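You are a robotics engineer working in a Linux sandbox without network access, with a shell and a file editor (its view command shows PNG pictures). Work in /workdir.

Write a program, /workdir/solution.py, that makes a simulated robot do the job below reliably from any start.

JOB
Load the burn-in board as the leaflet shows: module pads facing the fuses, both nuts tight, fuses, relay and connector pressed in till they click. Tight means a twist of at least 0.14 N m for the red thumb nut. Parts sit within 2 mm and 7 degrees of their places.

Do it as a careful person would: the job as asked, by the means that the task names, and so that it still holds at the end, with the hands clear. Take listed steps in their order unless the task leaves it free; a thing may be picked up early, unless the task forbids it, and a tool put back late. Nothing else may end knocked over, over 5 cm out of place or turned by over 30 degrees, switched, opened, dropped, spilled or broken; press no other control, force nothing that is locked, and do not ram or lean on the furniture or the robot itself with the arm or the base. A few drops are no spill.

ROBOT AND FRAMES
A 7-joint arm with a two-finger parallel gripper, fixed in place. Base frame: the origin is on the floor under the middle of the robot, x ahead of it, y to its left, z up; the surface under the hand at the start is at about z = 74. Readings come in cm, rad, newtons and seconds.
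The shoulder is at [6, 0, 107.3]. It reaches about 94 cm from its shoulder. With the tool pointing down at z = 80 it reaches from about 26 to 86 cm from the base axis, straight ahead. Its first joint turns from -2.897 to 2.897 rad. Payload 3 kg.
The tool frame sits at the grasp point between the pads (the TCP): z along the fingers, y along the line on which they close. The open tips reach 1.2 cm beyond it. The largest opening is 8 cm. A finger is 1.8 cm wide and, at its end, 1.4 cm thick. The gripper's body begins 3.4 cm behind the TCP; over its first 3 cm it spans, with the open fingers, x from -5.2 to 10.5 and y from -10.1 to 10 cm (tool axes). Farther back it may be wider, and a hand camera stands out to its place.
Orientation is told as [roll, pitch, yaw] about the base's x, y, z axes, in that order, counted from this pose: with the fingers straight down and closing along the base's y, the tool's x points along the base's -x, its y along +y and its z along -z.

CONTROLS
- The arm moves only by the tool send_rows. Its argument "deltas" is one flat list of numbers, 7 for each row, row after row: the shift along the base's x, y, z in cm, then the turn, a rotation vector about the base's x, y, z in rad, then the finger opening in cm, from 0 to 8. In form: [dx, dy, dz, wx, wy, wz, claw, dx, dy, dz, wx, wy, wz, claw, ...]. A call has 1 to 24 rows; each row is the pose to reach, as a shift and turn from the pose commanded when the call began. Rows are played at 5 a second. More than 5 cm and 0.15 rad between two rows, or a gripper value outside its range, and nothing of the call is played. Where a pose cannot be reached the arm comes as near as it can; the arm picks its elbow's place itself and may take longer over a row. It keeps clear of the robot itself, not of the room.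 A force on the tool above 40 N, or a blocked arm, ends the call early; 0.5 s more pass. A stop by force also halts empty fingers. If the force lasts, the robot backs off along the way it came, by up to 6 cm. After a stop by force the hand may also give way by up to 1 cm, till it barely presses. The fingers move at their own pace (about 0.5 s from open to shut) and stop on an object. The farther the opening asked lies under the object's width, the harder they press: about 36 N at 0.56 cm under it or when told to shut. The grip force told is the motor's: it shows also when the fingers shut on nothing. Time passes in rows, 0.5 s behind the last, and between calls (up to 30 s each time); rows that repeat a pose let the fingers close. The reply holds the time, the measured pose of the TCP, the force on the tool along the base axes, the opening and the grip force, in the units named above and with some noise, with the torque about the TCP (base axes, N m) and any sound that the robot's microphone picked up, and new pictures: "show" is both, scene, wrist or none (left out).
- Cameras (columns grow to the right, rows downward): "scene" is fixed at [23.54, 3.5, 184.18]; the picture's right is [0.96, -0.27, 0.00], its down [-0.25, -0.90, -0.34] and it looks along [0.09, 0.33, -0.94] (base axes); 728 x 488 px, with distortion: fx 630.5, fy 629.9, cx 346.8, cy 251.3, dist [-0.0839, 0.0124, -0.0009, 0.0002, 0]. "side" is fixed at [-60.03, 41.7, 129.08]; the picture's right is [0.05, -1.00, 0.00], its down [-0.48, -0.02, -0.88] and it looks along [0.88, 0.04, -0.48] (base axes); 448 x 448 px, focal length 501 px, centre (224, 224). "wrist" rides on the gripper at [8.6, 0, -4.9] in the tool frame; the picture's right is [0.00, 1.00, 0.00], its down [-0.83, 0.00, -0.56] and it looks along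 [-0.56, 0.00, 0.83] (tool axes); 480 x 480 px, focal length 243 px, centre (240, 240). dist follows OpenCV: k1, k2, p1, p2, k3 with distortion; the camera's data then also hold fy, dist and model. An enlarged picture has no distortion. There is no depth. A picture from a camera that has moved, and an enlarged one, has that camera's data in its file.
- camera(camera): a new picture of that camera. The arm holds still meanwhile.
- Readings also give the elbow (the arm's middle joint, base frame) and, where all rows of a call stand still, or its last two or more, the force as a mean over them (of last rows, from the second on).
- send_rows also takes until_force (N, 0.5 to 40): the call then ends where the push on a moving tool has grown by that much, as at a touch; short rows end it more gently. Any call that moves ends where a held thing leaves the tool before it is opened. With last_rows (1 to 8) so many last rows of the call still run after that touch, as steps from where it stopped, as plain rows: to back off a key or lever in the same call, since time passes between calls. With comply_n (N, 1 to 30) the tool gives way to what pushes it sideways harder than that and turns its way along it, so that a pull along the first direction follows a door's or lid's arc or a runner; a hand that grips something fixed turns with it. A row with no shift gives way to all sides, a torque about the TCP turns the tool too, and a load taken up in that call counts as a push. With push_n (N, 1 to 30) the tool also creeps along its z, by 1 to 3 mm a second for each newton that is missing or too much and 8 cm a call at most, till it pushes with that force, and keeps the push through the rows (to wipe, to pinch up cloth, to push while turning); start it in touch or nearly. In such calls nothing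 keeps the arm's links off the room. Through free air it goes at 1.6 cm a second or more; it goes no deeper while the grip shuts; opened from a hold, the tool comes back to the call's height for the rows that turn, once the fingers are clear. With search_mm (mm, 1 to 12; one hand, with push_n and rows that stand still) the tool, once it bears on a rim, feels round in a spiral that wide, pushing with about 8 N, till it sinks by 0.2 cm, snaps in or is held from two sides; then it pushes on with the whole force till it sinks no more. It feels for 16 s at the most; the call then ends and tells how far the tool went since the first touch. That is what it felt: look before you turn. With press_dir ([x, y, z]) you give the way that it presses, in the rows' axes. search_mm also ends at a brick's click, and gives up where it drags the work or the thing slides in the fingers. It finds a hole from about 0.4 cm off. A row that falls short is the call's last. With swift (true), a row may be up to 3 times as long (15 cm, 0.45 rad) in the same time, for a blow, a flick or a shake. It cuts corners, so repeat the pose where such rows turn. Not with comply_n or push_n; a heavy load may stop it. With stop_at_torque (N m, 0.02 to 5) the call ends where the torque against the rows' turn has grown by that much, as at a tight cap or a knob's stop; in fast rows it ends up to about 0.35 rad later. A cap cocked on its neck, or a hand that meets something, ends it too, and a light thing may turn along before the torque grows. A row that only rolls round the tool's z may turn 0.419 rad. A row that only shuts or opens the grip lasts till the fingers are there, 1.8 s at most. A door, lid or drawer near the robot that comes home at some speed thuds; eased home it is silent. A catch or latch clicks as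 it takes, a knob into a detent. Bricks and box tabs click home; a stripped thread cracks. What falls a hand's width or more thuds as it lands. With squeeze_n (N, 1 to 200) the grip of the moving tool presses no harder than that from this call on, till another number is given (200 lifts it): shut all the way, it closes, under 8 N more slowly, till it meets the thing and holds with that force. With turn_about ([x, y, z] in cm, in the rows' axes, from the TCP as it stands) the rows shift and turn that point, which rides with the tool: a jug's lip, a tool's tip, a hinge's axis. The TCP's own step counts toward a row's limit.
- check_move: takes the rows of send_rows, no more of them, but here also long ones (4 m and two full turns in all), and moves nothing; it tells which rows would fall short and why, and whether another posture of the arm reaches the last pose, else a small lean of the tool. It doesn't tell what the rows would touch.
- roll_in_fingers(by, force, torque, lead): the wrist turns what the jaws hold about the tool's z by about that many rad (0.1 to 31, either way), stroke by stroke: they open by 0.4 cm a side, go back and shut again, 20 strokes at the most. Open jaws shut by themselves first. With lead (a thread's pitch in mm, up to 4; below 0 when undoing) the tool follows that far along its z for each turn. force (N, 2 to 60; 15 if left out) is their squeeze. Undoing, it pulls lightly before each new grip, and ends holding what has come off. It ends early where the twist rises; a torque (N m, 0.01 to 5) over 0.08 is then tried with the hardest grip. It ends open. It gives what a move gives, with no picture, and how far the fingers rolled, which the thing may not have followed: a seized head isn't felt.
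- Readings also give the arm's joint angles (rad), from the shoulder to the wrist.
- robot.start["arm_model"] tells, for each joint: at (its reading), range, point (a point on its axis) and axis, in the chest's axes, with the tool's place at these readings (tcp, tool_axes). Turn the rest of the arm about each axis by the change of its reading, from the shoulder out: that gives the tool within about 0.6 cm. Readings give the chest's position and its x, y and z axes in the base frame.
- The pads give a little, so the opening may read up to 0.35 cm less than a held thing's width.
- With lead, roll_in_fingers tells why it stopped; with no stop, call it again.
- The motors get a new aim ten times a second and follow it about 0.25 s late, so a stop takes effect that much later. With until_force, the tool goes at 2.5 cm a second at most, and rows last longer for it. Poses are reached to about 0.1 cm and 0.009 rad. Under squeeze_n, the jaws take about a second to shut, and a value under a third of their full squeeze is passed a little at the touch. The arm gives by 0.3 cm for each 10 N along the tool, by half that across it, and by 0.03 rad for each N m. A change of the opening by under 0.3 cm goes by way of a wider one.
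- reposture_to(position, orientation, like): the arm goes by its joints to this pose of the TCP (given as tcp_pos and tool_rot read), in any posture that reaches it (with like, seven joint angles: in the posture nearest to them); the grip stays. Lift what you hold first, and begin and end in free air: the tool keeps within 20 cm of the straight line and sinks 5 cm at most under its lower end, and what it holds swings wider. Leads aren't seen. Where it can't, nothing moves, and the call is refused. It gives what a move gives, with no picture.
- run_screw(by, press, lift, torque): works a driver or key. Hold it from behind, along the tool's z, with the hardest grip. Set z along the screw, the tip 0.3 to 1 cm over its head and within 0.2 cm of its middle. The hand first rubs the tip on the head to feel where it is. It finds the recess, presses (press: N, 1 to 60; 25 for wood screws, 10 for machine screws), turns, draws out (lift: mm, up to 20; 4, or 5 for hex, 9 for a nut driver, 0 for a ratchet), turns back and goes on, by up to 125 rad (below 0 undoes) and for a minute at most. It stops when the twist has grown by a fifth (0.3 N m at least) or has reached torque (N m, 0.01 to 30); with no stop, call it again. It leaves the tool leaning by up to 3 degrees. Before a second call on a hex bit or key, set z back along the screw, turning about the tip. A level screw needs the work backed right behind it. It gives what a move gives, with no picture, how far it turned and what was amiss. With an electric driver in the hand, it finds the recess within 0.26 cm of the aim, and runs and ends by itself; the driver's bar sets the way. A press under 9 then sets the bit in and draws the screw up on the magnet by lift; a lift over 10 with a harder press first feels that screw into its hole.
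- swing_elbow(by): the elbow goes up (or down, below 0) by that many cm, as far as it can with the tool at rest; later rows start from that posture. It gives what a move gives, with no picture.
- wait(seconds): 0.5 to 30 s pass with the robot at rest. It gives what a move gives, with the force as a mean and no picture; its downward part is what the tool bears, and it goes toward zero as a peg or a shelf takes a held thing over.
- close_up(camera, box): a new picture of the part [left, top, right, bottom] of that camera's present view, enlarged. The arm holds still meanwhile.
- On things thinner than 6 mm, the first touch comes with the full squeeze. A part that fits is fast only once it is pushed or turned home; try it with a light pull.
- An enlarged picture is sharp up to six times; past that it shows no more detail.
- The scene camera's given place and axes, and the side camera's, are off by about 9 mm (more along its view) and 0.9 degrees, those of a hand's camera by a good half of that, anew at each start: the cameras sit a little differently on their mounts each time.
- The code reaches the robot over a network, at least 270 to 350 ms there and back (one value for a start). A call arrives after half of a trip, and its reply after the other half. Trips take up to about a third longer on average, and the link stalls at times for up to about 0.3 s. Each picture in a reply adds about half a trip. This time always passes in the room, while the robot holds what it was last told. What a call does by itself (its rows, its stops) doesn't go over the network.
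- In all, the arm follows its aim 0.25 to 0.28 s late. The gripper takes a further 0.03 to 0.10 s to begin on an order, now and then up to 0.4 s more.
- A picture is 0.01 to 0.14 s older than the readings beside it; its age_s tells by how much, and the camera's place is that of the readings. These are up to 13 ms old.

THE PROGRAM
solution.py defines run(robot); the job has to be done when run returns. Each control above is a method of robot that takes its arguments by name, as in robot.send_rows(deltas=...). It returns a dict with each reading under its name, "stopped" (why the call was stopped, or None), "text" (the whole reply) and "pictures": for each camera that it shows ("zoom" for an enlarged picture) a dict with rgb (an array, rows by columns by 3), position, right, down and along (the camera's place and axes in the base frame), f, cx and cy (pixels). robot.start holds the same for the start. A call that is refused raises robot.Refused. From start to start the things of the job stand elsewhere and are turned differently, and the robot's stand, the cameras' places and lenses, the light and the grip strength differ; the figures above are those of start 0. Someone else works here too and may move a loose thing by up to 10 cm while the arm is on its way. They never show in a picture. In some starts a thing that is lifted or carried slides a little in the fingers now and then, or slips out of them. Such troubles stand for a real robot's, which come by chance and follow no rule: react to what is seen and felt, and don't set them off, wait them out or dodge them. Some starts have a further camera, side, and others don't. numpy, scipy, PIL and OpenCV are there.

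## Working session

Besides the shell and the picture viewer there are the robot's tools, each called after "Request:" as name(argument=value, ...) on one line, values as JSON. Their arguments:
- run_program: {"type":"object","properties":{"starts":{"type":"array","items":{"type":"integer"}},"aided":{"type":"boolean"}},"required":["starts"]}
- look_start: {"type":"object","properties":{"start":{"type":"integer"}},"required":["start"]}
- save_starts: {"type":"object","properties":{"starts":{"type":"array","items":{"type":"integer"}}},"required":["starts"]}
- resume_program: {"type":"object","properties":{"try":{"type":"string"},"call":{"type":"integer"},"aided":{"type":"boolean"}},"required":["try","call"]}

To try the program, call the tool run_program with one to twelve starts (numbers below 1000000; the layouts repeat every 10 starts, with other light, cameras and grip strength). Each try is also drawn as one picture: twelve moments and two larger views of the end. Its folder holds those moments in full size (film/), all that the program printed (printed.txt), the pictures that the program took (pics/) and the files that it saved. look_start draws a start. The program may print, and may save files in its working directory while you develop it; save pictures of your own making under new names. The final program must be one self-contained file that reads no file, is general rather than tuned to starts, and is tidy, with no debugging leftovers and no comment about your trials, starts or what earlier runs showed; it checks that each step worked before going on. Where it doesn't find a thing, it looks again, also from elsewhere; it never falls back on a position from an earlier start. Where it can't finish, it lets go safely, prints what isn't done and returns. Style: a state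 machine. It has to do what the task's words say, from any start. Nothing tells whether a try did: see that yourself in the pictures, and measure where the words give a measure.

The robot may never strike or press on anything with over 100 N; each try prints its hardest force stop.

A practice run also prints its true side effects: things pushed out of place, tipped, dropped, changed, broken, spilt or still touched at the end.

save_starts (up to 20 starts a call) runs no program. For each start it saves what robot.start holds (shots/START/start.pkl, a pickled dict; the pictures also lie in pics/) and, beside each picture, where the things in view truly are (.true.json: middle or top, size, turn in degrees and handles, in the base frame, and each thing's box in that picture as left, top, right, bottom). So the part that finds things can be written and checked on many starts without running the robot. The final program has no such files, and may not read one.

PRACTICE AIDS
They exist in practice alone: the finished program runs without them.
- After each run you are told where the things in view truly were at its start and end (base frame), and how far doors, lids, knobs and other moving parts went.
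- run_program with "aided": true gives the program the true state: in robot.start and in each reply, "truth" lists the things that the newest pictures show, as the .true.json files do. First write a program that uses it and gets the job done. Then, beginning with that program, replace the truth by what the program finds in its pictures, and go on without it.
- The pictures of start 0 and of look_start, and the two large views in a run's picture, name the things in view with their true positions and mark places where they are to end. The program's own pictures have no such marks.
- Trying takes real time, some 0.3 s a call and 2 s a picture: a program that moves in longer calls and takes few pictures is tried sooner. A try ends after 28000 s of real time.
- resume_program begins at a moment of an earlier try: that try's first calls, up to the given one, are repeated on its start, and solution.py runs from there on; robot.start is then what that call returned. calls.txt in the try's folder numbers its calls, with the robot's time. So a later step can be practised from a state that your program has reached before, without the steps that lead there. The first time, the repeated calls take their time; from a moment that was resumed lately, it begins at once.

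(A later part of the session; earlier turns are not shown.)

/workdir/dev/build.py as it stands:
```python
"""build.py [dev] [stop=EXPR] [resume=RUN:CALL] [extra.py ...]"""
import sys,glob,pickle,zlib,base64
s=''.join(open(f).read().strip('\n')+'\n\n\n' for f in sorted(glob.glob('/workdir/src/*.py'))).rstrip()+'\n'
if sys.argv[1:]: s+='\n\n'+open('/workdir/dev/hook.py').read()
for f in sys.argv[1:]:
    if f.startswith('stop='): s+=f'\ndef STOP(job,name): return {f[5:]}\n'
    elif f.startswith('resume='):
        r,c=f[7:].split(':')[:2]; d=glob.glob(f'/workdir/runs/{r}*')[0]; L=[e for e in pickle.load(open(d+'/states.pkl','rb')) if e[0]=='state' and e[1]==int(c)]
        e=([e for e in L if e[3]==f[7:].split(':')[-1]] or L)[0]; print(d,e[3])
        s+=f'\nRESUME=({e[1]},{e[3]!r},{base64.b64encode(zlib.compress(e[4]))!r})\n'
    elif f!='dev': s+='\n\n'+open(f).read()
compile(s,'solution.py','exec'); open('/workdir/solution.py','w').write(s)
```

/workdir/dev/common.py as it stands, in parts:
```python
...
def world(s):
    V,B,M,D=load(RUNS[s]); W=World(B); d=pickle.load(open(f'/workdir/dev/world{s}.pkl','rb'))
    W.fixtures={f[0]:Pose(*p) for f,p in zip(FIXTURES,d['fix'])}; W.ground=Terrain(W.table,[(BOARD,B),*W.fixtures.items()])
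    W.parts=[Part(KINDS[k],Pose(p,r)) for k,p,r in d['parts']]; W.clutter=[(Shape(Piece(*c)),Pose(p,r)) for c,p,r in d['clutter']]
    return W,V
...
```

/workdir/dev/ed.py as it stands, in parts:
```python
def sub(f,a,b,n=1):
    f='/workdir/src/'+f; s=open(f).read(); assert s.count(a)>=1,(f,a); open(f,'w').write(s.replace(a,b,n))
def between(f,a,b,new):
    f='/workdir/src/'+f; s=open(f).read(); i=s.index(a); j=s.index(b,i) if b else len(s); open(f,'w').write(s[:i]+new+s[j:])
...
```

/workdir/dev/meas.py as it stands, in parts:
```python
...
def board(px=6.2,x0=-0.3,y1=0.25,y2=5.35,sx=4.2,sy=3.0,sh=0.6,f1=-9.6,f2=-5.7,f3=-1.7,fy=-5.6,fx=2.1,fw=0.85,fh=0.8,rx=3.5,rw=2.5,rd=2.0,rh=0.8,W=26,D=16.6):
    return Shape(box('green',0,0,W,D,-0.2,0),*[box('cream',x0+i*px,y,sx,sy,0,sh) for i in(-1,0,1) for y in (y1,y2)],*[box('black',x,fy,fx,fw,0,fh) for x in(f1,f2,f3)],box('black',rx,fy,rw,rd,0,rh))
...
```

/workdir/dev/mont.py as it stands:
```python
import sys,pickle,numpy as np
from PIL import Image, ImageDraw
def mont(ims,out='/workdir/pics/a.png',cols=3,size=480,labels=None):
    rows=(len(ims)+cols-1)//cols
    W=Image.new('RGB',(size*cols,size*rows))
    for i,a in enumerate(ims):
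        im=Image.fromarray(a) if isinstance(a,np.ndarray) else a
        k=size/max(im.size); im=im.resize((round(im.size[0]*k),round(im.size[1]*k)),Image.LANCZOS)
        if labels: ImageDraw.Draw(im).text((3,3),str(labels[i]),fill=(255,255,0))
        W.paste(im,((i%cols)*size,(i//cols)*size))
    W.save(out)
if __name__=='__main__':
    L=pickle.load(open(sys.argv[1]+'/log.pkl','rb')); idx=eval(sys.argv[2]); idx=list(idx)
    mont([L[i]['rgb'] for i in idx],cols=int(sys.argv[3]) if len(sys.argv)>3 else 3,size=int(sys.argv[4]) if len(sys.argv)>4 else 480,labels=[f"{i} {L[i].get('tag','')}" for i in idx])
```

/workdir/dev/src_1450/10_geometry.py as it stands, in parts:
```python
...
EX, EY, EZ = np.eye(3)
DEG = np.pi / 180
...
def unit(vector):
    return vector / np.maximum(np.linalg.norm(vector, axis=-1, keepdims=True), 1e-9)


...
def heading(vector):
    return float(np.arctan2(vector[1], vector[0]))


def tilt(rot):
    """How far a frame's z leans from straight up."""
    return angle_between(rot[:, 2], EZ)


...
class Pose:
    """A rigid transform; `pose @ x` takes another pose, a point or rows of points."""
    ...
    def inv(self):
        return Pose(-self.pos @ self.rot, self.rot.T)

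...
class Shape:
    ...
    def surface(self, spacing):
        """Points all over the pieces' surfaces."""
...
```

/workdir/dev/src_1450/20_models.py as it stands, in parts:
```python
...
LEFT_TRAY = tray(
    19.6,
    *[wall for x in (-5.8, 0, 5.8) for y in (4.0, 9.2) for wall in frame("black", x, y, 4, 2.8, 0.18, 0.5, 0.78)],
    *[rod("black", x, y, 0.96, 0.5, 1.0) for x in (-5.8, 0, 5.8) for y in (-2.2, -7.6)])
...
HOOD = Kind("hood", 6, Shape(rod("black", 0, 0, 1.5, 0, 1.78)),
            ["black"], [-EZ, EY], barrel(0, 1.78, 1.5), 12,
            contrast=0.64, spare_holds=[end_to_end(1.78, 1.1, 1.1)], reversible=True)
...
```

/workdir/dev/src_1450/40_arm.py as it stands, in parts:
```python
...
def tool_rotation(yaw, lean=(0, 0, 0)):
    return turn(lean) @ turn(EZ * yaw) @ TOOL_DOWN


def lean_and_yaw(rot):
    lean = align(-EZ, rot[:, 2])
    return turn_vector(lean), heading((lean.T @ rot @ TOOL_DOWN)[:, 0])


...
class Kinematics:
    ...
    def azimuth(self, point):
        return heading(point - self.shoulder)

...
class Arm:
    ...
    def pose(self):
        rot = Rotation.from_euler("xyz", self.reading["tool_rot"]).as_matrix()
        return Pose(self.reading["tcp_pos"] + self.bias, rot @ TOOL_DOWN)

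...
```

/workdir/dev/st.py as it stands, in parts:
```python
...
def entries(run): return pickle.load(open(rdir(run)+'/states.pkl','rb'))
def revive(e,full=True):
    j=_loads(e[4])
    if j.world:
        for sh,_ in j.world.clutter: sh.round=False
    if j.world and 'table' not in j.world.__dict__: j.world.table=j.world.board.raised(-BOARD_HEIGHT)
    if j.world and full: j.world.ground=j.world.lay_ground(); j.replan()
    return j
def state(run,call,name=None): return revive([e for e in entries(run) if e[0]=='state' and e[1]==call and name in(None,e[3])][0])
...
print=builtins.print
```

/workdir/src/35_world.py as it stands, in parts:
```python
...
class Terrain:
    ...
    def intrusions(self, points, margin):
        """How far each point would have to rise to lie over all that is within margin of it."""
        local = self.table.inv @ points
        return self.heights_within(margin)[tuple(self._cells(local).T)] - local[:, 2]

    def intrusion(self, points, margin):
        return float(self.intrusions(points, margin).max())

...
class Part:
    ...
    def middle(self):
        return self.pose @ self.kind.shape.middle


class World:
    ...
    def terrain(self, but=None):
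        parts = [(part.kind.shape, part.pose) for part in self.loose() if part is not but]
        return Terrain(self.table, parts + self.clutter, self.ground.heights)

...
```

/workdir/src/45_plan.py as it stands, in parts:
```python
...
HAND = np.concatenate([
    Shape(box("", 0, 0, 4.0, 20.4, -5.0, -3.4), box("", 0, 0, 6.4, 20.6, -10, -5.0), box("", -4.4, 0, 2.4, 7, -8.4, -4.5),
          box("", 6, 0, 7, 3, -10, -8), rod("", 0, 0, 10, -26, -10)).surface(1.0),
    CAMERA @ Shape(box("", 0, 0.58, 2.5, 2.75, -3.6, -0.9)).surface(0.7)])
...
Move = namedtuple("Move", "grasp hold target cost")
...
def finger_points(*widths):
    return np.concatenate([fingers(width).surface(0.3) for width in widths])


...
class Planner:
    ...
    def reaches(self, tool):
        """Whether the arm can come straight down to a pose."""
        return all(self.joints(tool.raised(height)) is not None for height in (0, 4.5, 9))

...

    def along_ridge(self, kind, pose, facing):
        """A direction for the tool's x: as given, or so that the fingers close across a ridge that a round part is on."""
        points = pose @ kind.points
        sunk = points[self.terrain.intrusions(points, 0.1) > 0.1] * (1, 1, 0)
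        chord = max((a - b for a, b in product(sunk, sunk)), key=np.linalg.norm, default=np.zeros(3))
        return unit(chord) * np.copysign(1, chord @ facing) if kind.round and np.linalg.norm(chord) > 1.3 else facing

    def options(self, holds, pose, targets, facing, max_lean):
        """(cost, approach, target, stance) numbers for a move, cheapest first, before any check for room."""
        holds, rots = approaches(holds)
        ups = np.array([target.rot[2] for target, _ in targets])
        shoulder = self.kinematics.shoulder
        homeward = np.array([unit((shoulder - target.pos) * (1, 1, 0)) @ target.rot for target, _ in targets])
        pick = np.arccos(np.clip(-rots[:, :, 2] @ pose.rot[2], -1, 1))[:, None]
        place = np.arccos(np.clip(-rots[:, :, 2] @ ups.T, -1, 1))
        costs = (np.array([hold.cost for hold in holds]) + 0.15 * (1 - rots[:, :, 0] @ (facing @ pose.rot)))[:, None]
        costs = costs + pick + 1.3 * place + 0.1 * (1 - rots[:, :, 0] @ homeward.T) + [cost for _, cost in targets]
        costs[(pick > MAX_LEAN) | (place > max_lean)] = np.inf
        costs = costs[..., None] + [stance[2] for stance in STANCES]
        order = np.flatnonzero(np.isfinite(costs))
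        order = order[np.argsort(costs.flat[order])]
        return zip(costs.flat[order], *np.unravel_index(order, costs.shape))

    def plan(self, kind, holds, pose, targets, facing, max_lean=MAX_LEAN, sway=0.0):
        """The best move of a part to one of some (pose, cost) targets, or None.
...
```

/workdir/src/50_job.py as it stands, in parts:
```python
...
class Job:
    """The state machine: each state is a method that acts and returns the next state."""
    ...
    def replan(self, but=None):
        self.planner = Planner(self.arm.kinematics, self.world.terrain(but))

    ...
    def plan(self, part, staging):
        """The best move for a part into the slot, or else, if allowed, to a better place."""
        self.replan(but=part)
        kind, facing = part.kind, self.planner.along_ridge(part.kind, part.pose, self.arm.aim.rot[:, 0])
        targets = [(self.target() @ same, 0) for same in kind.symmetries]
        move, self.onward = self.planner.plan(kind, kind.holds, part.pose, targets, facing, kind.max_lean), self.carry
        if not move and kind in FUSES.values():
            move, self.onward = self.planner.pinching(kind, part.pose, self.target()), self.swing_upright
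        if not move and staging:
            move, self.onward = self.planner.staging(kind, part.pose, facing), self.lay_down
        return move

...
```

```bash
cd /workdir && cp -r src dev/src_1520 && cat dev/t71.py && cat dev/st.py && cat dev/t70.py && cat dev/t69.py && cat dev/ed.py && cat dev/x_jam4.py && cat dev/x_drop.py
```

```text
from st import *
import time
Job.target=lambda self:self.world.board@self.slot.pose
for run in('042_start268','042_start328','041_start148','039_start108','039_start104'):
    for e in entries(run):
        if e[0]=='state' and e[3]=='pick':
            j=revive(e); p=j.part
            if not p.kind.round: continue
            j.replan(but=p); f=np.array([1.,0,0]); t=time.time(); r=j.planner.along_ridge(p.kind,p.pose,f)
            if r is not f:
                m=j.plan(p,True); g=p.pose@m.grasp
                print(run,e[1],p.kind.name,(j.world.board.inv@p.middle).round(1),'ridge',round(heading(j.world.board.rot.T@r)/DEG),'tool yaw',round(lean_and_yaw(g.rot)[1]/DEG),'z',(j.world.board.inv@g.pos).round(2),round(time.time()-t,2))
from common import *
import json
from PIL import Image
exec(open('/workdir/dev/hook.py').read(),globals())
def rdir(run): return glob.glob(f'/workdir/runs/{run}*')[0]
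def entries(run): return pickle.load(open(rdir(run)+'/states.pkl','rb'))
def revive(e,full=True):
    j=_loads(e[4])
    if j.world:
        for sh,_ in j.world.clutter: sh.round=False
    if j.world and 'table' not in j.world.__dict__: j.world.table=j.world.board.raised(-BOARD_HEIGHT)
    if j.world and full: j.world.ground=j.world.lay_ground(); j.replan()
    return j
def state(run,call,name=None): return revive([e for e in entries(run) if e[0]=='state' and e[1]==call and name in(None,e[3])][0])
def pics(run,names=None,full=False):
    """(entry, job, view) for each picture"""
    F=[f for f in sorted(glob.glob(rdir(run)+'/pics/*.json')) if '/000_' not in f and 'true' not in f]; E=[e for e in entries(run) if e[0]=='pic']
    for e,f in zip(E,F[len(F)-len(E):]):
        if names and e[3] not in names: continue
        j=revive(e,full); d=json.load(open(f)); d['rgb']=np.array(Image.open(f[:-5]+'.png').convert('RGB'))
        v=View(d,j.arm.mount,j.arm.gain); v.tool=v.told@CAMERA.inv; v.blockers=[(fingers(j.arm.width),v.tool)]; yield e,j,v
print=builtins.print
from st import *
# t70.py run:lo:hi ... -> last 4 (or n) pictures in each range
ims=[]
for a in sys.argv[1:]:
    run,lo,hi=a.split(':'); lo,hi=int(lo),int(hi)
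    L=[(e,j,v) for e,j,v in pics(run) if lo<=e[1]<=hi]
    for e,j,v in L[:8]:
        im=np.clip(v.rgb,0,255).astype('u1').copy(); im=cv2.resize(im,(380,380),interpolation=cv2.INTER_AREA); cv2.putText(im,f"{run[-3:]} {e[1]} {e[3]}",(4,16),0,.55,(255,255,0),1); ims.append(im)
    ims+=[ims[0]*0]*(-len(ims)%4)
cv2.imwrite('/workdir/pics/a.png',np.vstack([np.hstack(ims[i:i+4]) for i in range(0,len(ims),4)])[...,::-1])
from st import *
import time
for run,lo,hi in (('038_start52',502,505),('038_start56',228,231),('038_start55',549,552),('038_start51',392,395),('038_start51',184,187)):
    L=[(e,j,v) for e,j,v in pics(run,['inspect'],True) if lo<=e[1]<=hi]
    j=L[-1][1]; views=[v for _,_,v in L]; p=j.part; B=j.world.board
    print(run,j.world.locate(p,views),(B.inv@p.middle).round(2),round(tilt(p.pose.rot)/DEG)); t=time.time()
    m=j.plan(p,True)
    if m: print('  move',j.onward.__name__,round(m.cost,2),[round(angle_between((q@m.grasp).rot[:,2],-EZ)/DEG) for q in (p.pose,m.target)],m.hold.width,round(m.hold.cover(m.grasp)*m.hold.area,2),round(time.time()-t,1))
    t=time.time(); s=j.planner.nudging(p.kind,p.pose)
    print('  nudge',s and [(B.inv@q.pos-EZ*TIP).round(2) for q in s],s and round(heading((B.inv@s[0]).rot[:,0])/DEG),round(time.time()-t,1))
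def sub(f,a,b,n=1):
    f='/workdir/src/'+f; s=open(f).read(); assert s.count(a)>=1,(f,a); open(f,'w').write(s.replace(a,b,n))
def between(f,a,b,new):
    f='/workdir/src/'+f; s=open(f).read(); i=s.index(a); j=s.index(b,i) if b else len(s); open(f,'w').write(s[:i]+new+s[j:])
G,M,V,W,A,P,J='10_geometry.py 20_models.py 30_vision.py 35_world.py 40_arm.py 45_plan.py 50_job.py'.split()
def choose(self):
    if _S.get('jam'):
        self.replan(); self.go_to_station((-28,-7,45),0,.25,0,(-28,0,0)); self.arm.look(); return None
    _S['jam']=1; self.slot=STEPS[6]; self.move=None
    self.part=min(self.world.loose(HOOD),key=lambda p:np.linalg.norm(p.middle-(26.5,61.2,75.5))); return self.inspect
Job.choose=choose
Job.target=lambda self:self.world.board@self.slot.pose
_over=Job.overloaded
def overloaded(self):
    r=_over(self); self.arm.look(self.arm.pose@(0,0,1.5),5); return r
Job.overloaded=overloaded
def STOP(job,name): return name in('recover','carry')
_through=Arm.through
def PREP(job):
    r=_S['rng']=np.random.default_rng(int(job.arm.reading['pictures']['wrist']['rgb'].sum())%100000)
    _S['drop']=DROPS(r); _S['flip']=r.random()<FLIP; log('DROPS',_S['drop'],_S['flip'])
FLIP=.35
def DROPS(r):
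    return [f"module {r.integers(3,7)}",f"hood {r.integers(2,7)}",f"nut {r.integers(1,3)}",r.choice(["purple","orange","red"])+" fuse",str(r.choice(["relay","connector"]))]
def through(self,waypoints):
    j=_S['job']
    if _S['state'] in('carry','swing_upright') and j.slot.name in _S['drop'] and j.held is not None:
        rows=rows_through(waypoints); B=j.world.board
        moving=[i for i,p in enumerate(rows) if i==0 or np.linalg.norm(p.pos-rows[i-1].pos)>.1]
        over=[i for i in moving if (np.abs((B.inv@rows[i].pos)[:2])<(13.5,8.7)).all()]
        if _S['rng'].random()<.4: over=moving
        if over:
            _S['drop'].remove(j.slot.name); k=int(_S['rng'].choice(over)); a=max(k-5,0)
            if a: self.play(rows[:a])
            rows=rows+[rows[-1]]*3; seq=rows[a:k+2]+[rows[k+1]]*3; w=self.width+.9
            log('DROP at',(B.inv@rows[k].pos).round(1))
            d=[float(x) for i,p in enumerate(seq) for x in(*self.aim.step_to(p),w if i+a in(k,k+1) else 0)]
            self.call('send_rows',deltas=d); return 'injected slip'
    return _through(self,waypoints)
Arm.through=through
def STOP(job,name):
    if name=='inspect' and job.slot.name=='nut 1' and _S['flip']:
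        _S['flip']=False; job.part.pose=job.part.pose@NUT.flip; job.move=None; log('FLIP injected')
    return GIVEUP(job,name,each=7,early=9,total=25)
```

```bash
cd /workdir && cat dev/hook.py && cat dev/common.py | head -80 && cat dev/s.sh dev/c.sh dev/r.sh && df -h /workdir | tail -1
```

```text
import pickle,time,io,base64,traceback,builtins,zlib
_G={id(o):(n,) for n,o in list(globals().items()) if isinstance(o,(Shape,Kind))}
for _i,_k in enumerate(KINDS):
    _G[id(_k)]=('K',_i); _G[id(_k.shape)]=('KS',_i)
    for _j,_h in enumerate(_k.holds): _G[id(_h)]=('H',_i,_j)
for _i,_s in enumerate(STEPS): _G[id(_s)]=('S',_i)
def _back(t):
    return KINDS[t[1]] if t[0]=='K' else KINDS[t[1]].shape if t[0]=='KS' else KINDS[t[1]].holds[t[2]] if t[0]=='H' else STEPS[t[1]] if t[0]=='S' else globals()[t[0]]
class _P(pickle.Pickler):
    def persistent_id(s,o):
        if isinstance(o,type) and globals().get(o.__name__) is o: return (o.__name__,)
        if isinstance(o,(Terrain,Planner)) or o is _S.get('robot',0): return ('_NONE',)
        return _G.get(id(o))
    def reducer_override(s,o):
        if isinstance(o,tuple) and hasattr(o,'_fields'): return type(o),tuple(o)
        if type(o).__name__ in('Pose','Part','World','Arm','Job','Kinematics','Shape','Move','Hold') and not isinstance(o,type):
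            d=dict(o.__dict__)
            if isinstance(o,Arm): d['reading']={k:v for k,v in d['reading'].items() if k not in('pictures','arm_model')}
            return object.__new__,(type(o),),d
        return NotImplemented
class _U(pickle.Unpickler):
    def persistent_load(s,t): return _back(t)
_NONE=None; _S={'n':0,'pics':0,'bad':0}; _LOG=[]; _ST=[]
def _dumps(o):
    b=io.BytesIO(); _P(b,4).dump(o); return b.getvalue()
def _loads(b): return _U(io.BytesIO(b)).load()
def log(*a): _LOG.append(' '.join(str(x) for x in a))
def print(*a): log('   >',*a); builtins.print(*[str(x)[-300:] for x in a])
class _Robot:
    def __init__(s,r): s._r=r; s.start=r.start; s.Refused=r.Refused
    def __getattr__(s,name):
        def f(**k):
            job=_S.get('job'); opts={a:(np.round(b,2).tolist() if not isinstance(b,str) else b) for a,b in k.items() if a not in('deltas','box','camera')}
            try: r=getattr(s._r,name)(**k)
            except s._r.Refused as e:
                log('   REFUSED',name,opts,e); raise
            _S['n']+=1
            if name in('camera','close_up'):
                _S['pics']+=1; _ST.append(('pic',_S['n'],_S['pics'],_S.get('state'),_dumps(job))); log(f"   {_S['n']} pic {_S['pics']}")
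            elif 'tcp_pos' in r and job:
                B=job.world.board if job.world else Pose(); d=np.reshape(k.get('deltas',[0]*7),(-1,7))
                extra={a:b for a,b in r.items() if a not in('stopped','clock','tcp_pos','tool_rot','ft_force','ft_torque','width','finger_force','joint angles','elbow','chest position','chest axes','text','pictures','mean force','truth') and not a.startswith(('joints allow','stopped in','stops so far'))}
                log(f"   {_S['n']} t{r['clock']:.0f}",name if name!='send_rows' else f"r{len(d)} {(d[-1,:3]@B.rot).round(2).tolist()}"+(f' yaw {d[-1,5]:.1f}' if abs(d[-1,5])>.2 else ''),opts or '','->',('err '+str(((r['tcp_pos']+job.arm.bias-job.seated.pos)@B.rot).round(2).tolist()) if _S['state'] in('insert','press') and job.held is not None else (B.inv@(r['tcp_pos']+job.arm.bias)).round(2).tolist()),'F',(np.array(r.get('mean force',r['ft_force']))@B.rot).round(1).tolist(),'w',r['width'],*(('Tz',r['ft_torque'][2],'q7',r['joint angles'][6]) if _S['state'] in('run_down','tighten','reach_nut') else ('T',r['ft_torque']) if _S['state']=='work_loose' else ()),*(('Q',np.round(r['joint angles'],1).tolist()) if name in('swing_elbow','reposture_to') or abs(r['joint angles'][2])>.75 else ()),(r['stopped'] or '').replace('the force on the tool changed by as much as was asked','TOUCH')[:150].split('; the commanded')[0],extra or '')
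            return r
        return f
def _wrap(name):
    f=getattr(Job,name)
    def g(self):
        _S['state']=name; _S['shares']=[]; _ST.append(('state',_S['n'],_S['pics'],name,_dumps(self))); t=time.process_time()
        log(f"== {name} @{_S['n']} {self.slot.name if self.slot else ''} w{time.time()-_S['t0']:.0f}")
        if STOP(self,name): return None
        try: return f(self)
        except Exception as e:
            if not isinstance(e,Setback): log(traceback.format_exc())
            log('   SETBACK',e); _S['bad']+=1; k=self.slot.name if self.slot else ''; _S[k]=_S.get(k,0)+1; raise
        finally:
            B=self.world.board if self.world else Pose(); p=self.part
            if p and name in('inspect','verify'): p.snap=''
            if name in('inspect','verify','carry','lay_down','swing_upright') and p: log('   part',(B.inv@p.middle).round(2).tolist(),'tilt',round(tilt(p.pose.rot)/DEG,1),'share',round(getattr(p,'share',0),2),getattr(p,'snap',''),*(('board',round(getattr(self.world,'share',0),2),((B.pos-self.world.table.pos)@B.rot)[:2].round(2)) if name!='inspect' else ()))
            if name=='inspect' and self.move:
                m=self.move; log('   move',self.onward.__name__,'cost',round(m.cost,2),'lean',[round(angle_between((q@m.grasp).rot[:,2],-EZ)/DEG) for q in (p.pose,m.target)],'area',round(m.hold.cover(m.grasp)*m.hold.area,2),'tool',(B.inv@p.pose@m.grasp).pos.round(2).tolist(),(B.inv@m.target@m.grasp).pos.round(2).tolist())
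            if name=='survey': log('   missing',[k.name for k in KINDS if self.world.missing(k)],'mount',Pose().step_to(self.arm.mount).round(4),'board',B.pos.round(2),round(heading(B.rot[:,0])/DEG,2),'bias',self.arm.bias.round(3))
            if time.process_time()-t>4: log('   cpu',round(time.process_time()-t,1))
    g.__name__=name; setattr(Job,name,g)
def GIVEUP(job,name,each=2,early=4,total=9):
    k=job.slot.name if job.slot else ''
    if name=='choose' and (getattr(job.slot,'clicks',0) or k in('hood 6','module 6')) and _S.get(k,0)>=each: job.done.setdefault(k,None); k=='module 6' and job.done.setdefault('hood 6',None)
    return _S.get(k,0)>=early or _S['bad']>=total
def STOP(job,name): return False
RESUME=None
def PREP(job): pass
_STATES='find_board calibrate survey look_nearby choose inspect pick work_loose lay_down swing_upright carry follow_board insert start_nut reach_nut run_down tighten leave_nut press press_on_top verify recover put_back review look_at_slot finish nudge check_nut'.split()
def run(robot):
    for n in _STATES:
        if hasattr(Job,n): _wrap(n)
    rob=_S['robot']=_Robot(robot); t0=_S['t0']=time.time()
    if RESUME:
        _S['n'],name,b=RESUME; job=_loads(zlib.decompress(base64.b64decode(b))); job.arm.robot=rob
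        if job.world and 'table' not in job.world.__dict__: job.world.table=job.world.board.raised(-BOARD_HEIGHT)
        if job.world: job.world.ground=job.world.lay_ground(); job.replan(job.part if job.held is not None else None)
        state=getattr(job,name)
    else: job=Job(rob); state=job.find_board
    _S['job']=job
    try:
        state=PREP(job) or state; job.run(state)
    except Exception: log(traceback.format_exc()); print(traceback.format_exc()[-1200:])
    print('real',round(time.time()-t0),'sim',job.arm.reading['clock'],'calls',_S['n'],'pics',_S['pics'],'done',len(job.done))
    open('log.txt','w').write('\n'.join(_LOG)+'\n'); pickle.dump(_ST,open('states.pkl','wb'))
_fit,_many=fit,fit_from_many
def fit(views,shape,*a,**k):
    r=_fit(views,shape,*a,**k); j=_S.get('job')
    if j and j.world and shape in(BOARD,COVERED_BOARD): j.world.share=r[1]
    elif j and j.part and shape is j.part.kind.shape: _S['shares'].append(r[1]); j.part.share=max(_S['shares'])
    return r
_S['shares']=[]
_lih,_lan=World.locate_in_hand,Job.look_at_nut
def _a(s,part,view,*a):
    old=part.pose; _S['shares']=[]; r=_lih(s,part,view,*a); ax=view.tool.rot.T
    part.snap=f"{(ax@(part.middle-old@part.kind.shape.middle)).round(2)} {(ax@old.step_to(part.pose)[3:]).round(3)}"; return r
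def _b(s,nut): _lan(s,nut); log('   gap',round(s.gap(nut),3))
World.locate_in_hand,Job.look_at_nut=_a,_b
import sys,pickle,glob,numpy as np,cv2
sys.path.insert(0,'/workdir/dev')
from mont import mont
for _f in sorted(glob.glob('/workdir/src/*.py')): exec(compile(open(_f).read(),_f,'exec'),globals())
np.set_printoptions(precision=3,suppress=True,linewidth=160)
def draw(view,things,reach=None,col=(255,0,255)):
    im=np.clip(view.rgb,0,255).astype('u1').copy()
    for shape,pose in things:
        o=find_outline(view,shape,pose,reach or 0.05)
        for p,w in zip(view.project(pose@o.points),o.weights): cv2.circle(im,tuple(int(round(a*8)) for a in p),6,col if w>0.2 else (0,255,255),-1,cv2.LINE_AA,3)
    return im
def pfit(views_poses,make,params,free,reaches=(0.3,0.2,0.1,0.07,0.05,0.05),freedom=LEVEL):
    """views_poses: list of [views,pose]; fits named params and poses"""
    params=dict(params); nf=len(freedom)
    for reach in reaches:
        shape=make(**params)
        O=[[find_outline(v,shape,p,reach) for v in vs] for vs,p in views_poses]
        w=np.concatenate([o.weights for os in O for o in os])
        def res(x):
            s=make(**{**params,**{k:params[k]+x[i] for i,k in enumerate(free)}}); out=[]
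            for j,((vs,p),os) in enumerate(zip(views_poses,O)):
                q=p.nudged(x[len(free)+nf*j:len(free)+nf*j+nf]@freedom)
                out+=[misfit(v,o._replace(points=s.on_edges(o.edges,o.fractions)),q) for v,o in zip(vs,os)]
            return np.concatenate(out)
        z=np.zeros(len(free)+nf*len(views_poses)); x=solve(res,w,reach/3,z,z); r=res(x)
        for i,k in enumerate(free): params[k]+=x[i]
        for j,vp in enumerate(views_poses): vp[1]=vp[1].nudged(x[len(free)+nf*j:len(free)+nf*j+nf]@freedom)
    print({k:round(float(params[k]),3) for k in free},'med',np.median(abs(r[w>.2])).round(4),'share',np.mean((abs(r)<.035)&(w>.2)).round(2),[(p.pos,round(heading(p.rot[:,0])/DEG,2)) for _,p in views_poses][:3])
    return params
import inspect
def defaults(f): return {k:v.default for k,v in inspect.signature(f).parameters.items()}

def load(run):
    D=pickle.load(open(glob.glob(f'/workdir/runs/{run}*/log.pkl')[0],'rb')); V=[]
    mount=Pose(*D['mount'])
    import json
    J=[json.load(open(f)) for f in sorted(glob.glob(f'/workdir/runs/{run}*/pics/*.json')) if '/000_' not in f]
    for c,j in zip(D['L'],J):
        if len(J)==len(D['L']): c['told']=(j['position'],Rotation.from_matrix(np.array([j['right'],j['down'],j['along']]).T).as_matrix())
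        R=c['told'][1]; v=View(dict(rgb=c['rgb'],right=R[:,0],down=R[:,1],along=R[:,2],position=c['told'][0],f=c['f'],cx=c['c'][0]+.5,cy=c['c'][1]+.5),mount)
        v.tag=c['tag']; v.tool=Pose(*c['tool']); v.width=c['width']; v.blockers=[(fingers(c['width']),v.tool)]; V.append(v)
    B=Pose(*D['board'])
    if run in RUNS.values():
        import os
        f=f'/workdir/dev/cal_{run}.pkl'
        if not os.path.exists(f):
            m,b=calibrate([v for v in V if v.tag=='cal'],B); pickle.dump((m.pos,m.rot,b.pos,b.rot),open(f,'wb'))
        a=pickle.load(open(f,'rb')); mount=Pose(*a[:2]); B=Pose(*a[2:])
        for v in V: v.pose=v.told@mount
        pl=Plan(V[0],B@(0,-1,-1.42),20,3); q=B.inv@pl.points; m=pl.seen&(np.abs(q[...,1]+1)>11)&(np.abs(q[...,1]+1)<17)&(np.abs(q[...,0])<14)
        g=TABLE_COLOUR/np.median(V[0].sample(V[0].project(pl.points))[m],0)
        for v in V: v.rgb=(v.rgb*g).astype('f4')
    return V,B,mount,D
RUNS={s:('009' if s in(2,3) else '010')+f'_start{s}' for s in range(10)}
def true_board(B):
    yaw=round(heading(B.rot[:,0])/(np.pi/4))*np.pi/4; R=turn(EZ*yaw); p=R@np.round(R.T@B.pos); return flat_pose(p[0],p[1],75.42,yaw)

def world(s):
    V,B,M,D=load(RUNS[s]); W=World(B); d=pickle.load(open(f'/workdir/dev/world{s}.pkl','rb'))
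    W.fixtures={f[0]:Pose(*p) for f,p in zip(FIXTURES,d['fix'])}; W.ground=Terrain(W.table,[(BOARD,B),*W.fixtures.items()])
    W.parts=[Part(KINDS[k],Pose(p,r)) for k,p,r in d['parts']]; W.clutter=[(Shape(Piece(*c)),Pose(p,r)) for c,p,r in d['clutter']]
    return W,V
def truth(s):
    import json
    T={}
    for f in glob.glob(f'/workdir/shots/{s}/pics/*true.json')+glob.glob(f'/workdir/shots/{s+10}/pics/*true.json'):
        for t in json.load(open(f))['things']: T[tuple(t['centre'])]=t
    return list(T.values())
def crop(v,things,point,half=2.6,size=240,reach=.12,others=()):
    u=v.project(point); h=half*v.scale(point); k=size/(2*h)
    im=np.clip(cv2.warpAffine(v.rgb,np.array([[k,0,size/2-k*u[0]],[0,k,size/2-k*u[1]]]),(size,size),flags=cv2.INTER_CUBIC),0,255).astype('u1')
    for sh,p in things:
        o=find_outline(v,sh,p,reach,others)
        if not o.expected: continue
        for q,w,r in zip((v.project(p@o.points)-u)*k+size/2,o.weights,misfit(v,o,p)): cv2.circle(im,tuple(int(round(a*8)) for a in q),9,(255,0,255) if w>.2 and abs(r)<max(.035,1.2/v.scale(point)) else (0,255,255),-1,cv2.LINE_AA,3)
    return im
#!/bin/bash
# s.sh RUN : summary
grep -E "^== (choose|recover|survey|look_|put_back|lay_down|work_loose|finish|follow|press_on)|SETBACK|REFUSED|Traceback|Error|missing|^   move|heard|swing_elbow|reposture|passed|out of reach" /workdir/runs/$1*/log.txt | sed "s/{'push_n': \([0-9]*\), 'press_dir': \[[^]]*\]/P\1/; s/\[0.0, 0.0, 0.0\]//; s/, /,/g; s/{'position.*'like'/like/; s/  */ /g; s/ tool \[.*//; s/ mount.*//" | cut -c1-${2:-150}
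#!/bin/bash
# c.sh RUN FROM TO [width]
sed -n "/$2/,/$3/p" /workdir/runs/$1*/log.txt | grep -v " pic [0-9]*$" | sed "s/{'push_n': \([0-9]*\), 'press_dir': \[[^]]*\]/P\1/; s/\[0.0, 0.0, 0.0\]//; s/, /,/g; s/stopped in row//; s/{'until_force': \([0-9]*\)}/u\1/; s/{'position.*'like'/like/; s/  */ /g" | cut -c1-${4:-160}
#!/bin/bash
# r.sh RUN : result summary
cd /workdir; dev/s.sh $1 120 | grep -v "^== choose\|move carry cost 0\.[01]\|swing_elbow\|move swing\|== lay_down\|heard\|it sank"; echo snaps $(grep -c "snap'" runs/$1*/log.txt) searches $(grep -c "search_mm" runs/$1*/log.txt); dev/l.sh $1 "== tighten.*tightening" "== inspect.*purple" 120 | grep -E "^== tighten|r1 .*Tz 0\.[2-9]" | sed 's/.*Tz/Tz/' | tr '\n' ' '; echo; cd dev; python3 t48.py $1 | grep -v connector; grep -A3 "^== verify.*connector" ../runs/$1*/log.txt | grep part
/dev/vda        252G  3.4G   78G   5% /
```

```bash
cd /workdir/dev && cat > t72.py <<'E'
from st import *
import time
Job.target=lambda self:self.world.board@self.slot.pose
S=HOOD.shape.surface(.15)
for run in [f'042_start{s}' for s in range(268,359,10)]+['041_start148','041_start158','039_start108']:
    for e in entries(run):
        if e[0]=='state' and e[3]=='pick':
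            j=revive(e); p=j.part
            if p.kind is not HOOD or np.linalg.norm(p.middle[:2]-(26.5,61.2))>4: continue
            j.replan(but=p); B=j.world.board; T=j.world.fixtures[LEFT_TRAY]
            pts=p.pose@S; out=[]
            for m,th in((0,.05),(0.1,.1),(0.1,0.0),(0.2,0.05)):
                d=j.planner.terrain.intrusions(pts,m); s=pts[d>th][:,:2]
                if len(s)>3:
                    c=s-s.mean(0); u,sv,vt=np.linalg.svd(c,full_matrices=False); out.append((len(s),round(np.ptp(c@vt[0]),2),round(np.ptp(c@vt[1]),2),round(heading(vt[0])/DEG)))
                else: out.append(len(s))
            g=p.pose@j.move.grasp
            print(run,e[1],(T.inv@p.pose.pos).round(2),round(tilt(p.pose.rot)/DEG),'trayyaw',round(heading(T.rot[:,0])/DEG),out,'yaw',round(lean_and_yaw(g.rot)[1]/DEG),'az',round(j.arm.kinematics.azimuth(p.middle)/DEG),'now',round(lean_and_yaw(j.arm.aim.rot)[1]/DEG))
E
python3 t72.py; cat x_jam6.py
```

```text
042_start268 37 [-1.   10.61  0.5 ] 0 trayyaw -45 [(15, np.float64(1.47), np.float64(0.11), -45), (41, np.float64(1.5), np.float64(0.32), -45), (41, np.float64(1.5), np.float64(0.32), -45), (66, np.float64(1.5), np.float64(0.58), -45)] yaw 15 az 71 now 20
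042_start278 37 [-0.99 10.5   0.5 ] 0 trayyaw -45 [(15, np.float64(1.5), np.float64(0.11), -45), (41, np.float64(1.5), np.float64(0.36), -45), (41, np.float64(1.5), np.float64(0.36), -45), (65, np.float64(1.5), np.float64(0.6), -45)] yaw 15 az 71 now 20
042_start288 37 [-1.04 10.56  0.5 ] 0 trayyaw -45 [(15, np.float64(1.5), np.float64(0.11), -45), (43, np.float64(1.5), np.float64(0.43), -43), (43, np.float64(1.5), np.float64(0.43), -43), (66, np.float64(1.5), np.float64(0.73), -41)] yaw 45 az 71 now 45
042_start298 37 [-0.98 10.46  0.5 ] 0 trayyaw -45 [(15, np.float64(1.5), np.float64(0.11), -45), (41, np.float64(1.5), np.float64(0.36), -45), (41, np.float64(1.5), np.float64(0.36), -45), (62, np.float64(1.5), np.float64(0.68), -41)] yaw 45 az 71 now 45
042_start308 37 [-1.01 10.49  0.5 ] 0 trayyaw -45 [(15, np.float64(1.5), np.float64(0.11), -45), (41, np.float64(1.5), np.float64(0.36), -45), (41, np.float64(1.5), np.float64(0.36), -45), (64, np.float64(1.5), np.float64(0.58), -45)] yaw 75 az 71 now 70
042_start318 37 [-1.01 10.58  0.5 ] 0 trayyaw -45 [2, (30, np.float64(1.5), np.float64(0.28), -43), (30, np.float64(1.5), np.float64(0.28), -43), (56, np.float64(1.5), np.float64(0.62), -41)] yaw 75 az 71 now 70
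042_start328 37 [-0.95 10.49  0.5 ] 0 trayyaw -45 [(15, np.float64(1.5), np.float64(0.11), -45), (41, np.float64(1.5), np.float64(0.36), -45), (41, np.float64(1.5), np.float64(0.36), -45), (64, np.float64(1.5), np.float64(0.61), -43)] yaw 105 az 71 now 95
042_start338 39 [-1.   10.56  0.5 ] 0 trayyaw -45 [(13, np.float64(1.5), np.float64(0.0), -45), (26, np.float64(1.5), np.float64(0.15), -45), (26, np.float64(1.5), np.float64(0.15), -45), (51, np.float64(1.5), np.float64(0.43), -45)] yaw 105 az 71 now 95
042_start348 37 [-1.04 10.53  0.5 ] 0 trayyaw -45 [(13, np.float64(1.5), np.float64(0.0), -45), (30, np.float64(1.5), np.float64(0.36), -43), (30, np.float64(1.5), np.float64(0.36), -43), (55, np.float64(1.49), np.float64(0.64), -40)] yaw 105 az 72 now 120
042_start358 37 [-0.93 10.53  0.5 ] 0 trayyaw -45 [(15, np.float64(1.5), np.float64(0.11), -45), (39, np.float64(1.5), np.float64(0.3), -45), (39, np.float64(1.5), np.float64(0.3), -45), (64, np.float64(1.5), np.float64(0.58), -45)] yaw 105 az 71 now 120
041_start148 39 [-1.   10.54  0.5 ] 0 trayyaw -45 [(15, np.float64(1.5), np.float64(0.11), -45), (41, np.float64(1.5), np.float64(0.36), -45), (41, np.float64(1.5), np.float64(0.36), -45), (66, np.float64(1.5), np.float64(0.6), -45)] yaw 75 az 71 now 71
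041_start158 37 [-1.01 10.46  0.5 ] 0 trayyaw -45 [(17, np.float64(1.5), np.float64(0.13), -45), (41, np.float64(1.5), np.float64(0.36), -45), (41, np.float64(1.5), np.float64(0.36), -45), (60, np.float64(1.5), np.float64(0.59), -43)] yaw 75 az 71 now 71
039_start108 293 [-0.97 10.5   0.5 ] 0 trayyaw -45 [(17, np.float64(1.5), np.float64(0.13), -45), (41, np.float64(1.5), np.float64(0.36), -45), (41, np.float64(1.5), np.float64(0.36), -45), (60, np.float64(1.5), np.float64(0.59), -43)] yaw 45 az 71 now 45
039_start108 370 [-1.07  8.9   0.5 ] 0 trayyaw -45 [0, (10, np.float64(0.56), np.float64(0.05), 45), (10, np.float64(0.56), np.float64(0.05), 45), (21, np.float64(0.94), np.float64(0.17), 45)] yaw 75 az 72 now 75
039_start108 416 [-1.32 10.6   0.5 ] 0 trayyaw -45 [(31, np.float64(1.47), np.float64(0.53), -33), (47, np.float64(1.49), np.float64(0.67), -34), (47, np.float64(1.49), np.float64(0.67), -34), (70, np.float64(1.5), np.float64(0.84), -36)] yaw 75 az 72 now 75
039_start108 462 [-0.43  9.07  0.5 ] 0 trayyaw -45 [0, 0, 0, 0] yaw 75 az 72 now 75
import os,re
_old_get=_Robot.__getattr__
def _get(s,name):
    f=_old_get(s,name)
    def g(**k):
        r=f(**k)
        if _S.get('state') in('work_loose','lay_down') and 'tcp_pos' in r:
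            h=[t for t in r.get('truth',[]) if 'hood' in t['name']]
            if h:
                h=min(h,key=lambda t:np.linalg.norm(np.array(t['centre'])-r['tcp_pos'])); _LOG[-1]+=f" H {h['centre']} y{h.get('yaw')} t{h.get('tilt')}"
        return r
    return g
_Robot.__getattr__=_get
def choose(self):
    if _S.get('jam'): return None
    _S['jam']=1; self.slot=STEPS[6]; self.move=None
    self.part=min(self.world.loose(HOOD),key=lambda p:np.linalg.norm(p.middle-(26.5,61.2,75.5))); return self.inspect
Job.choose=choose
Job.target=lambda self:self.world.board@self.slot.pose
def STOP(job,name): return name in('recover','carry','lay_down')
K=int(re.findall(r'start(\d+)',os.getcwd())[-1])//10 if 'start' in os.getcwd() else 0
_ch=Job.choose
def choose(self):
    r=_ch(self)
    if r: self.move=Move(Pose(rot=self.part.pose.rot.T@tool_rotation((45+(K//2%6)*25-50)*DEG)),None,None,0)
    return r
Job.choose=choose
def twist(arm,amp,n,per=8,**o):
    b=arm.aim; return arm.play([b.nudged(FREE[5]*a) for a in amp*np.sin(np.arange(1,n*per+1)*2*np.pi/per)],**o)
def work_loose(self):
    arm=self.arm; v=K%2
    arm.line(self.taken_at,0.5,until_force=8); arm.look(arm.pose@(0,0,1.5),5); log('VARIANT',v,'yaw',round(lean_and_yaw(arm.pose.rot)[1]/DEG))
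    for r in range(10):
        if v==0: twist(arm,.25,2,push_n=5,press_dir=DOWNWARD)
        elif r%2==0: twist(arm,.25,3,push_n=7,press_dir=DOWNWARD)
        arm.shift(.7,.3)
        self.check(twist(arm,.2,2) if v==0 else twist(arm,.1,4,4))
        for _ in range(2):
            arm.shift(-1.2,.3,until_force=6); self.check(arm.shift(.7,.3))
            if not self.overloaded():
                arm.shift(1.5,.7); arm.look(arm.pose@(0,0,1.5),5); print('RESULT',v,'free in round',r+1,'w',arm.width); return None
        arm.shift(-1.2,.3,until_force=6)
    print('RESULT',v,'stuck'); self.let_go()
_wl=work_loose
def work_loose(self):
    try: return _wl(self)
    except Setback as e: print('RESULT slipped',os.getcwd()); raise
Job.work_loose=work_loose
```

```bash
cd /workdir/dev && cat > e1.py <<'E'
from ed import *
between(P,'    def along_ridge(','    def options(','''    def useful_holds(self, kind, pose):
        """The holds for a part; a round one that sits astride a ridge is taken across that, to rock off it."""
        points = pose @ kind.shape.surface(0.2)
        sunk = points[self.terrain.intrusions(points, 0.1) > 0.1] * (1, 1, 0) if kind.round else []
        chord = max((a - b for a, b in product(sunk, sunk)), key=np.linalg.norm, default=np.zeros(3))
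        if np.linalg.norm(chord) < 1.35 or abs(pose.rot[2, 2]) < 0.9:
            return kind.holds
        return (min(kind.holds, key=lambda hold: abs(pose.rot @ hold.axis @ chord)),)

''')
sub(J,"""        kind, facing = part.kind, self.planner.along_ridge(part.kind, part.pose, self.arm.aim.rot[:, 0])
""","""        kind, facing, holds = part.kind, self.arm.aim.rot[:, 0], self.planner.useful_holds(part.kind, part.pose)
""")
sub(J,"self.planner.plan(kind, kind.holds, part.pose,","self.planner.plan(kind, holds, part.pose,")
E
PYTHONPATH=. python3 e1.py; cat > t71.py <<'E'
from st import *
import time
Job.target=lambda self:self.world.board@self.slot.pose
for run in [f'042_start{s}' for s in range(268,359,10)]+['041_start148','039_start108','039_start104','039_start103','039_start106']:
    for e in entries(run):
        if e[0]=='state' and e[3]=='pick':
            j=revive(e); p=j.part
            if not p.kind.round: continue
            j.replan(but=p); t=time.time(); r=j.planner.useful_holds(p.kind,p.pose); t=time.time()-t
            if len(r)==1:
                m=j.plan(p,True); g=p.pose@m.grasp
                print(run,e[1],p.kind.name,(j.world.board.inv@p.middle).round(1),j.onward.__name__,round(m.cost,2),'tool yaw',round(lean_and_yaw(g.rot)[1]/DEG),'z',(j.world.board.inv@g.pos).round(2),round(t,2))
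E
python3 t71.py
```

```text
042_start268 37 hood [-26.5   9.1  -0. ] lay_down 3.0 tool yaw 15 z [-26.49   9.1    0.98] 0.0
042_start278 37 hood [-26.5   9.   -0. ] carry 1.12 tool yaw 135 z [-26.33   8.96   1.2 ] 0.0
042_start288 37 hood [-26.5   9.   -0. ] lay_down 3.0 tool yaw 45 z [-26.47   9.     0.76] 0.0
042_start298 37 hood [-26.5   8.9  -0. ] lay_down 3.0 tool yaw 45 z [-26.48   8.92   0.76] 0.0
042_start308 37 hood [-26.5   9.1  -0. ] lay_down 3.0 tool yaw 75 z [-26.52   9.07   0.98] 0.0
042_start318 37 hood [-26.5   9.   -0. ] lay_down 3.0 tool yaw 75 z [-26.47   9.04   0.98] 0.0
042_start328 37 hood [-26.5   9.   -0. ] carry 0.95 tool yaw 135 z [-26.29   8.97   1.2 ] 0.0
042_start338 39 hood [-26.5   9.   -0. ] lay_down 3.0 tool yaw 105 z [-26.54   9.04   0.99] 0.0
042_start348 37 hood [-26.6   9.   -0. ] lay_down 3.01 tool yaw 105 z [-26.57   8.96   0.98] 0.0
042_start358 37 hood [-26.4   9.1  -0. ] lay_down 3.01 tool yaw 105 z [-26.41   9.06   0.98] 0.0
041_start148 39 hood [-26.5   9.   -0. ] lay_down 3.0 tool yaw 75 z [-26.5    8.99   0.98] 0.0
039_start108 293 hood [-26.5   9.   -0. ] lay_down 3.0 tool yaw 45 z [-26.5    9.03   0.76] 0.0
039_start108 416 hood [-26.9   9.1  -0. ] carry 0.99 tool yaw 135 z [-26.66   9.13   1.2 ] 0.0
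```

```bash
cd /workdir/dev && cat > t73.py <<'E'
from st import *
Job.target=lambda self:self.world.board@self.slot.pose
for run,c in (('039_start108',293),('042_start288',37)):
    j=state(run,c,'pick'); p=j.part; j.replan(but=p); P=j.planner; B=j.world.board
    print({str(i):(B.inv@q.pos).round(1) for i,q in enumerate(j.world.fixtures.values())})
    for yaw in (75,105,135,165,-15,-45,-75):
        tool=Pose(p.middle+EZ*.3,tool_rotation(yaw*DEG))
        print(yaw,[round(P.terrain.intrusion(tool@finger_points(1.5,2.2),m),2) for m in (.35,.15)],round(P.terrain.intrusion(tool@HAND,.8),2),P.reaches(tool))
    h=P.useful_holds(p.kind,p.pose)[0]; print(heading(p.pose.rot@h.axis)/DEG)
E
python3 t73.py
```

```text
{'0': array([-25.5,  -1.5,  -1.4]), '1': array([28.8, -1.4, -1.4]), '2': array([-4.3, 18. , -0.9])}
75 [0.51, 0.29] -4.09 True
105 [0.51, 0.51] 0.17 True
135 [0.51, 0.51] 1.07 True
165 [0.51, 0.51] -4.09 True
-15 [0.51, 0.51] -4.09 True
-45 [0.51, 0.51] 1.07 True
-75 [0.51, 0.51] 0.17 True
44.95588451432272
{'0': array([-25.4,  -1.6,  -1.4]), '1': array([28.8, -1.5, -1.4]), '2': array([-4.2, 17.9, -0.9])}
75 [0.51, 0.51] -4.09 True
105 [0.51, 0.51] 0.31 True
135 [0.51, 0.51] 1.21 True
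165 [0.51, 0.51] -3.38 True
-15 [0.51, 0.51] -3.38 True
-45 [0.51, 0.51] 1.21 True
-75 [0.51, 0.51] 0.31 True
44.99679799674946
```

```bash
cd /workdir/dev && cat > e1.py <<'E'
from ed import *
sub(P,"        return (min(kind.holds, key=lambda hold: abs(pose.rot @ hold.axis @ chord)),)\n","        return tuple(hold for hold in kind.holds if abs(pose.rot @ hold.axis @ unit(chord)) < 0.68)\n")
E
PYTHONPATH=. python3 e1.py; sed -i 's/if len(r)==1:/if len(r)<6:/' t71.py; python3 t71.py
cat x_jam4.py > x_jam7.py; cat >> x_jam7.py <<'E'
import os,re
K=int(re.findall(r'start(\d+)',os.getcwd())[-1])//10 if 'start' in os.getcwd() else 0
_ch=Job.choose
def choose(self):
    r=_ch(self)
    if r: self.move=Move(Pose(rot=self.part.pose.rot.T@tool_rotation((105,-15,165)[K%3]*DEG)),None,None,0)
    return r
Job.choose=choose
_wl=Job.work_loose
def work_loose(self):
    n=_S['n']; y=round(lean_and_yaw(self.arm.pose.rot)[1]/DEG)
    try: r=_wl(self); print('RESULT free',y,_S['n']-n); return r
    except Setback as e: print('RESULT stuck',y); raise
Job.work_loose=work_loose
def STOP(job,name): return name in('recover','carry','lay_down')
E
cd ..; python3 dev/build.py dev/x_jam7.py
```

```text
042_start268 37 hood [-26.5   9.1  -0. ] carry 0.03 tool yaw -15 z [-26.49   9.1    0.98] 0.0
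042_start278 37 hood [-26.5   9.   -0. ] carry 0.14 tool yaw 105 z [-26.52   8.96   0.98] 0.0
042_start288 37 hood [-26.5   9.   -0. ] carry 0.08 tool yaw 105 z [-26.47   9.     0.98] 0.0
042_start298 37 hood [-26.5   8.9  -0. ] carry 0.08 tool yaw 105 z [-26.48   8.92   0.98] 0.0
042_start308 37 hood [-26.5   9.1  -0. ] carry 0.03 tool yaw 105 z [-26.52   9.07   0.98] 0.0
042_start318 37 hood [-26.5   9.   -0. ] carry 0.03 tool yaw 105 z [-26.47   9.04   1.03] 0.0
042_start328 37 hood [-26.5   9.   -0. ] carry 0.0 tool yaw 105 z [-26.49   8.97   0.98] 0.0
042_start338 39 hood [-26.5   9.   -0. ] carry 0.0 tool yaw 105 z [-26.54   9.04   0.99] 0.0
042_start348 37 hood [-26.6   9.   -0. ] carry 0.01 tool yaw 105 z [-26.57   8.96   0.98] 0.0
042_start358 37 hood [-26.4   9.1  -0. ] carry 0.01 tool yaw 105 z [-26.41   9.06   0.98] 0.0
041_start148 39 hood [-26.5   9.   -0. ] carry 0.03 tool yaw 105 z [-26.5    8.99   0.99] 0.0
039_start108 293 hood [-26.5   9.   -0. ] carry 0.08 tool yaw 105 z [-26.5    9.03   0.98] 0.0
039_start108 416 hood [-26.9   9.1  -0. ] carry 0.02 tool yaw 105 z [-26.85   9.13   1.06] 0.0
```

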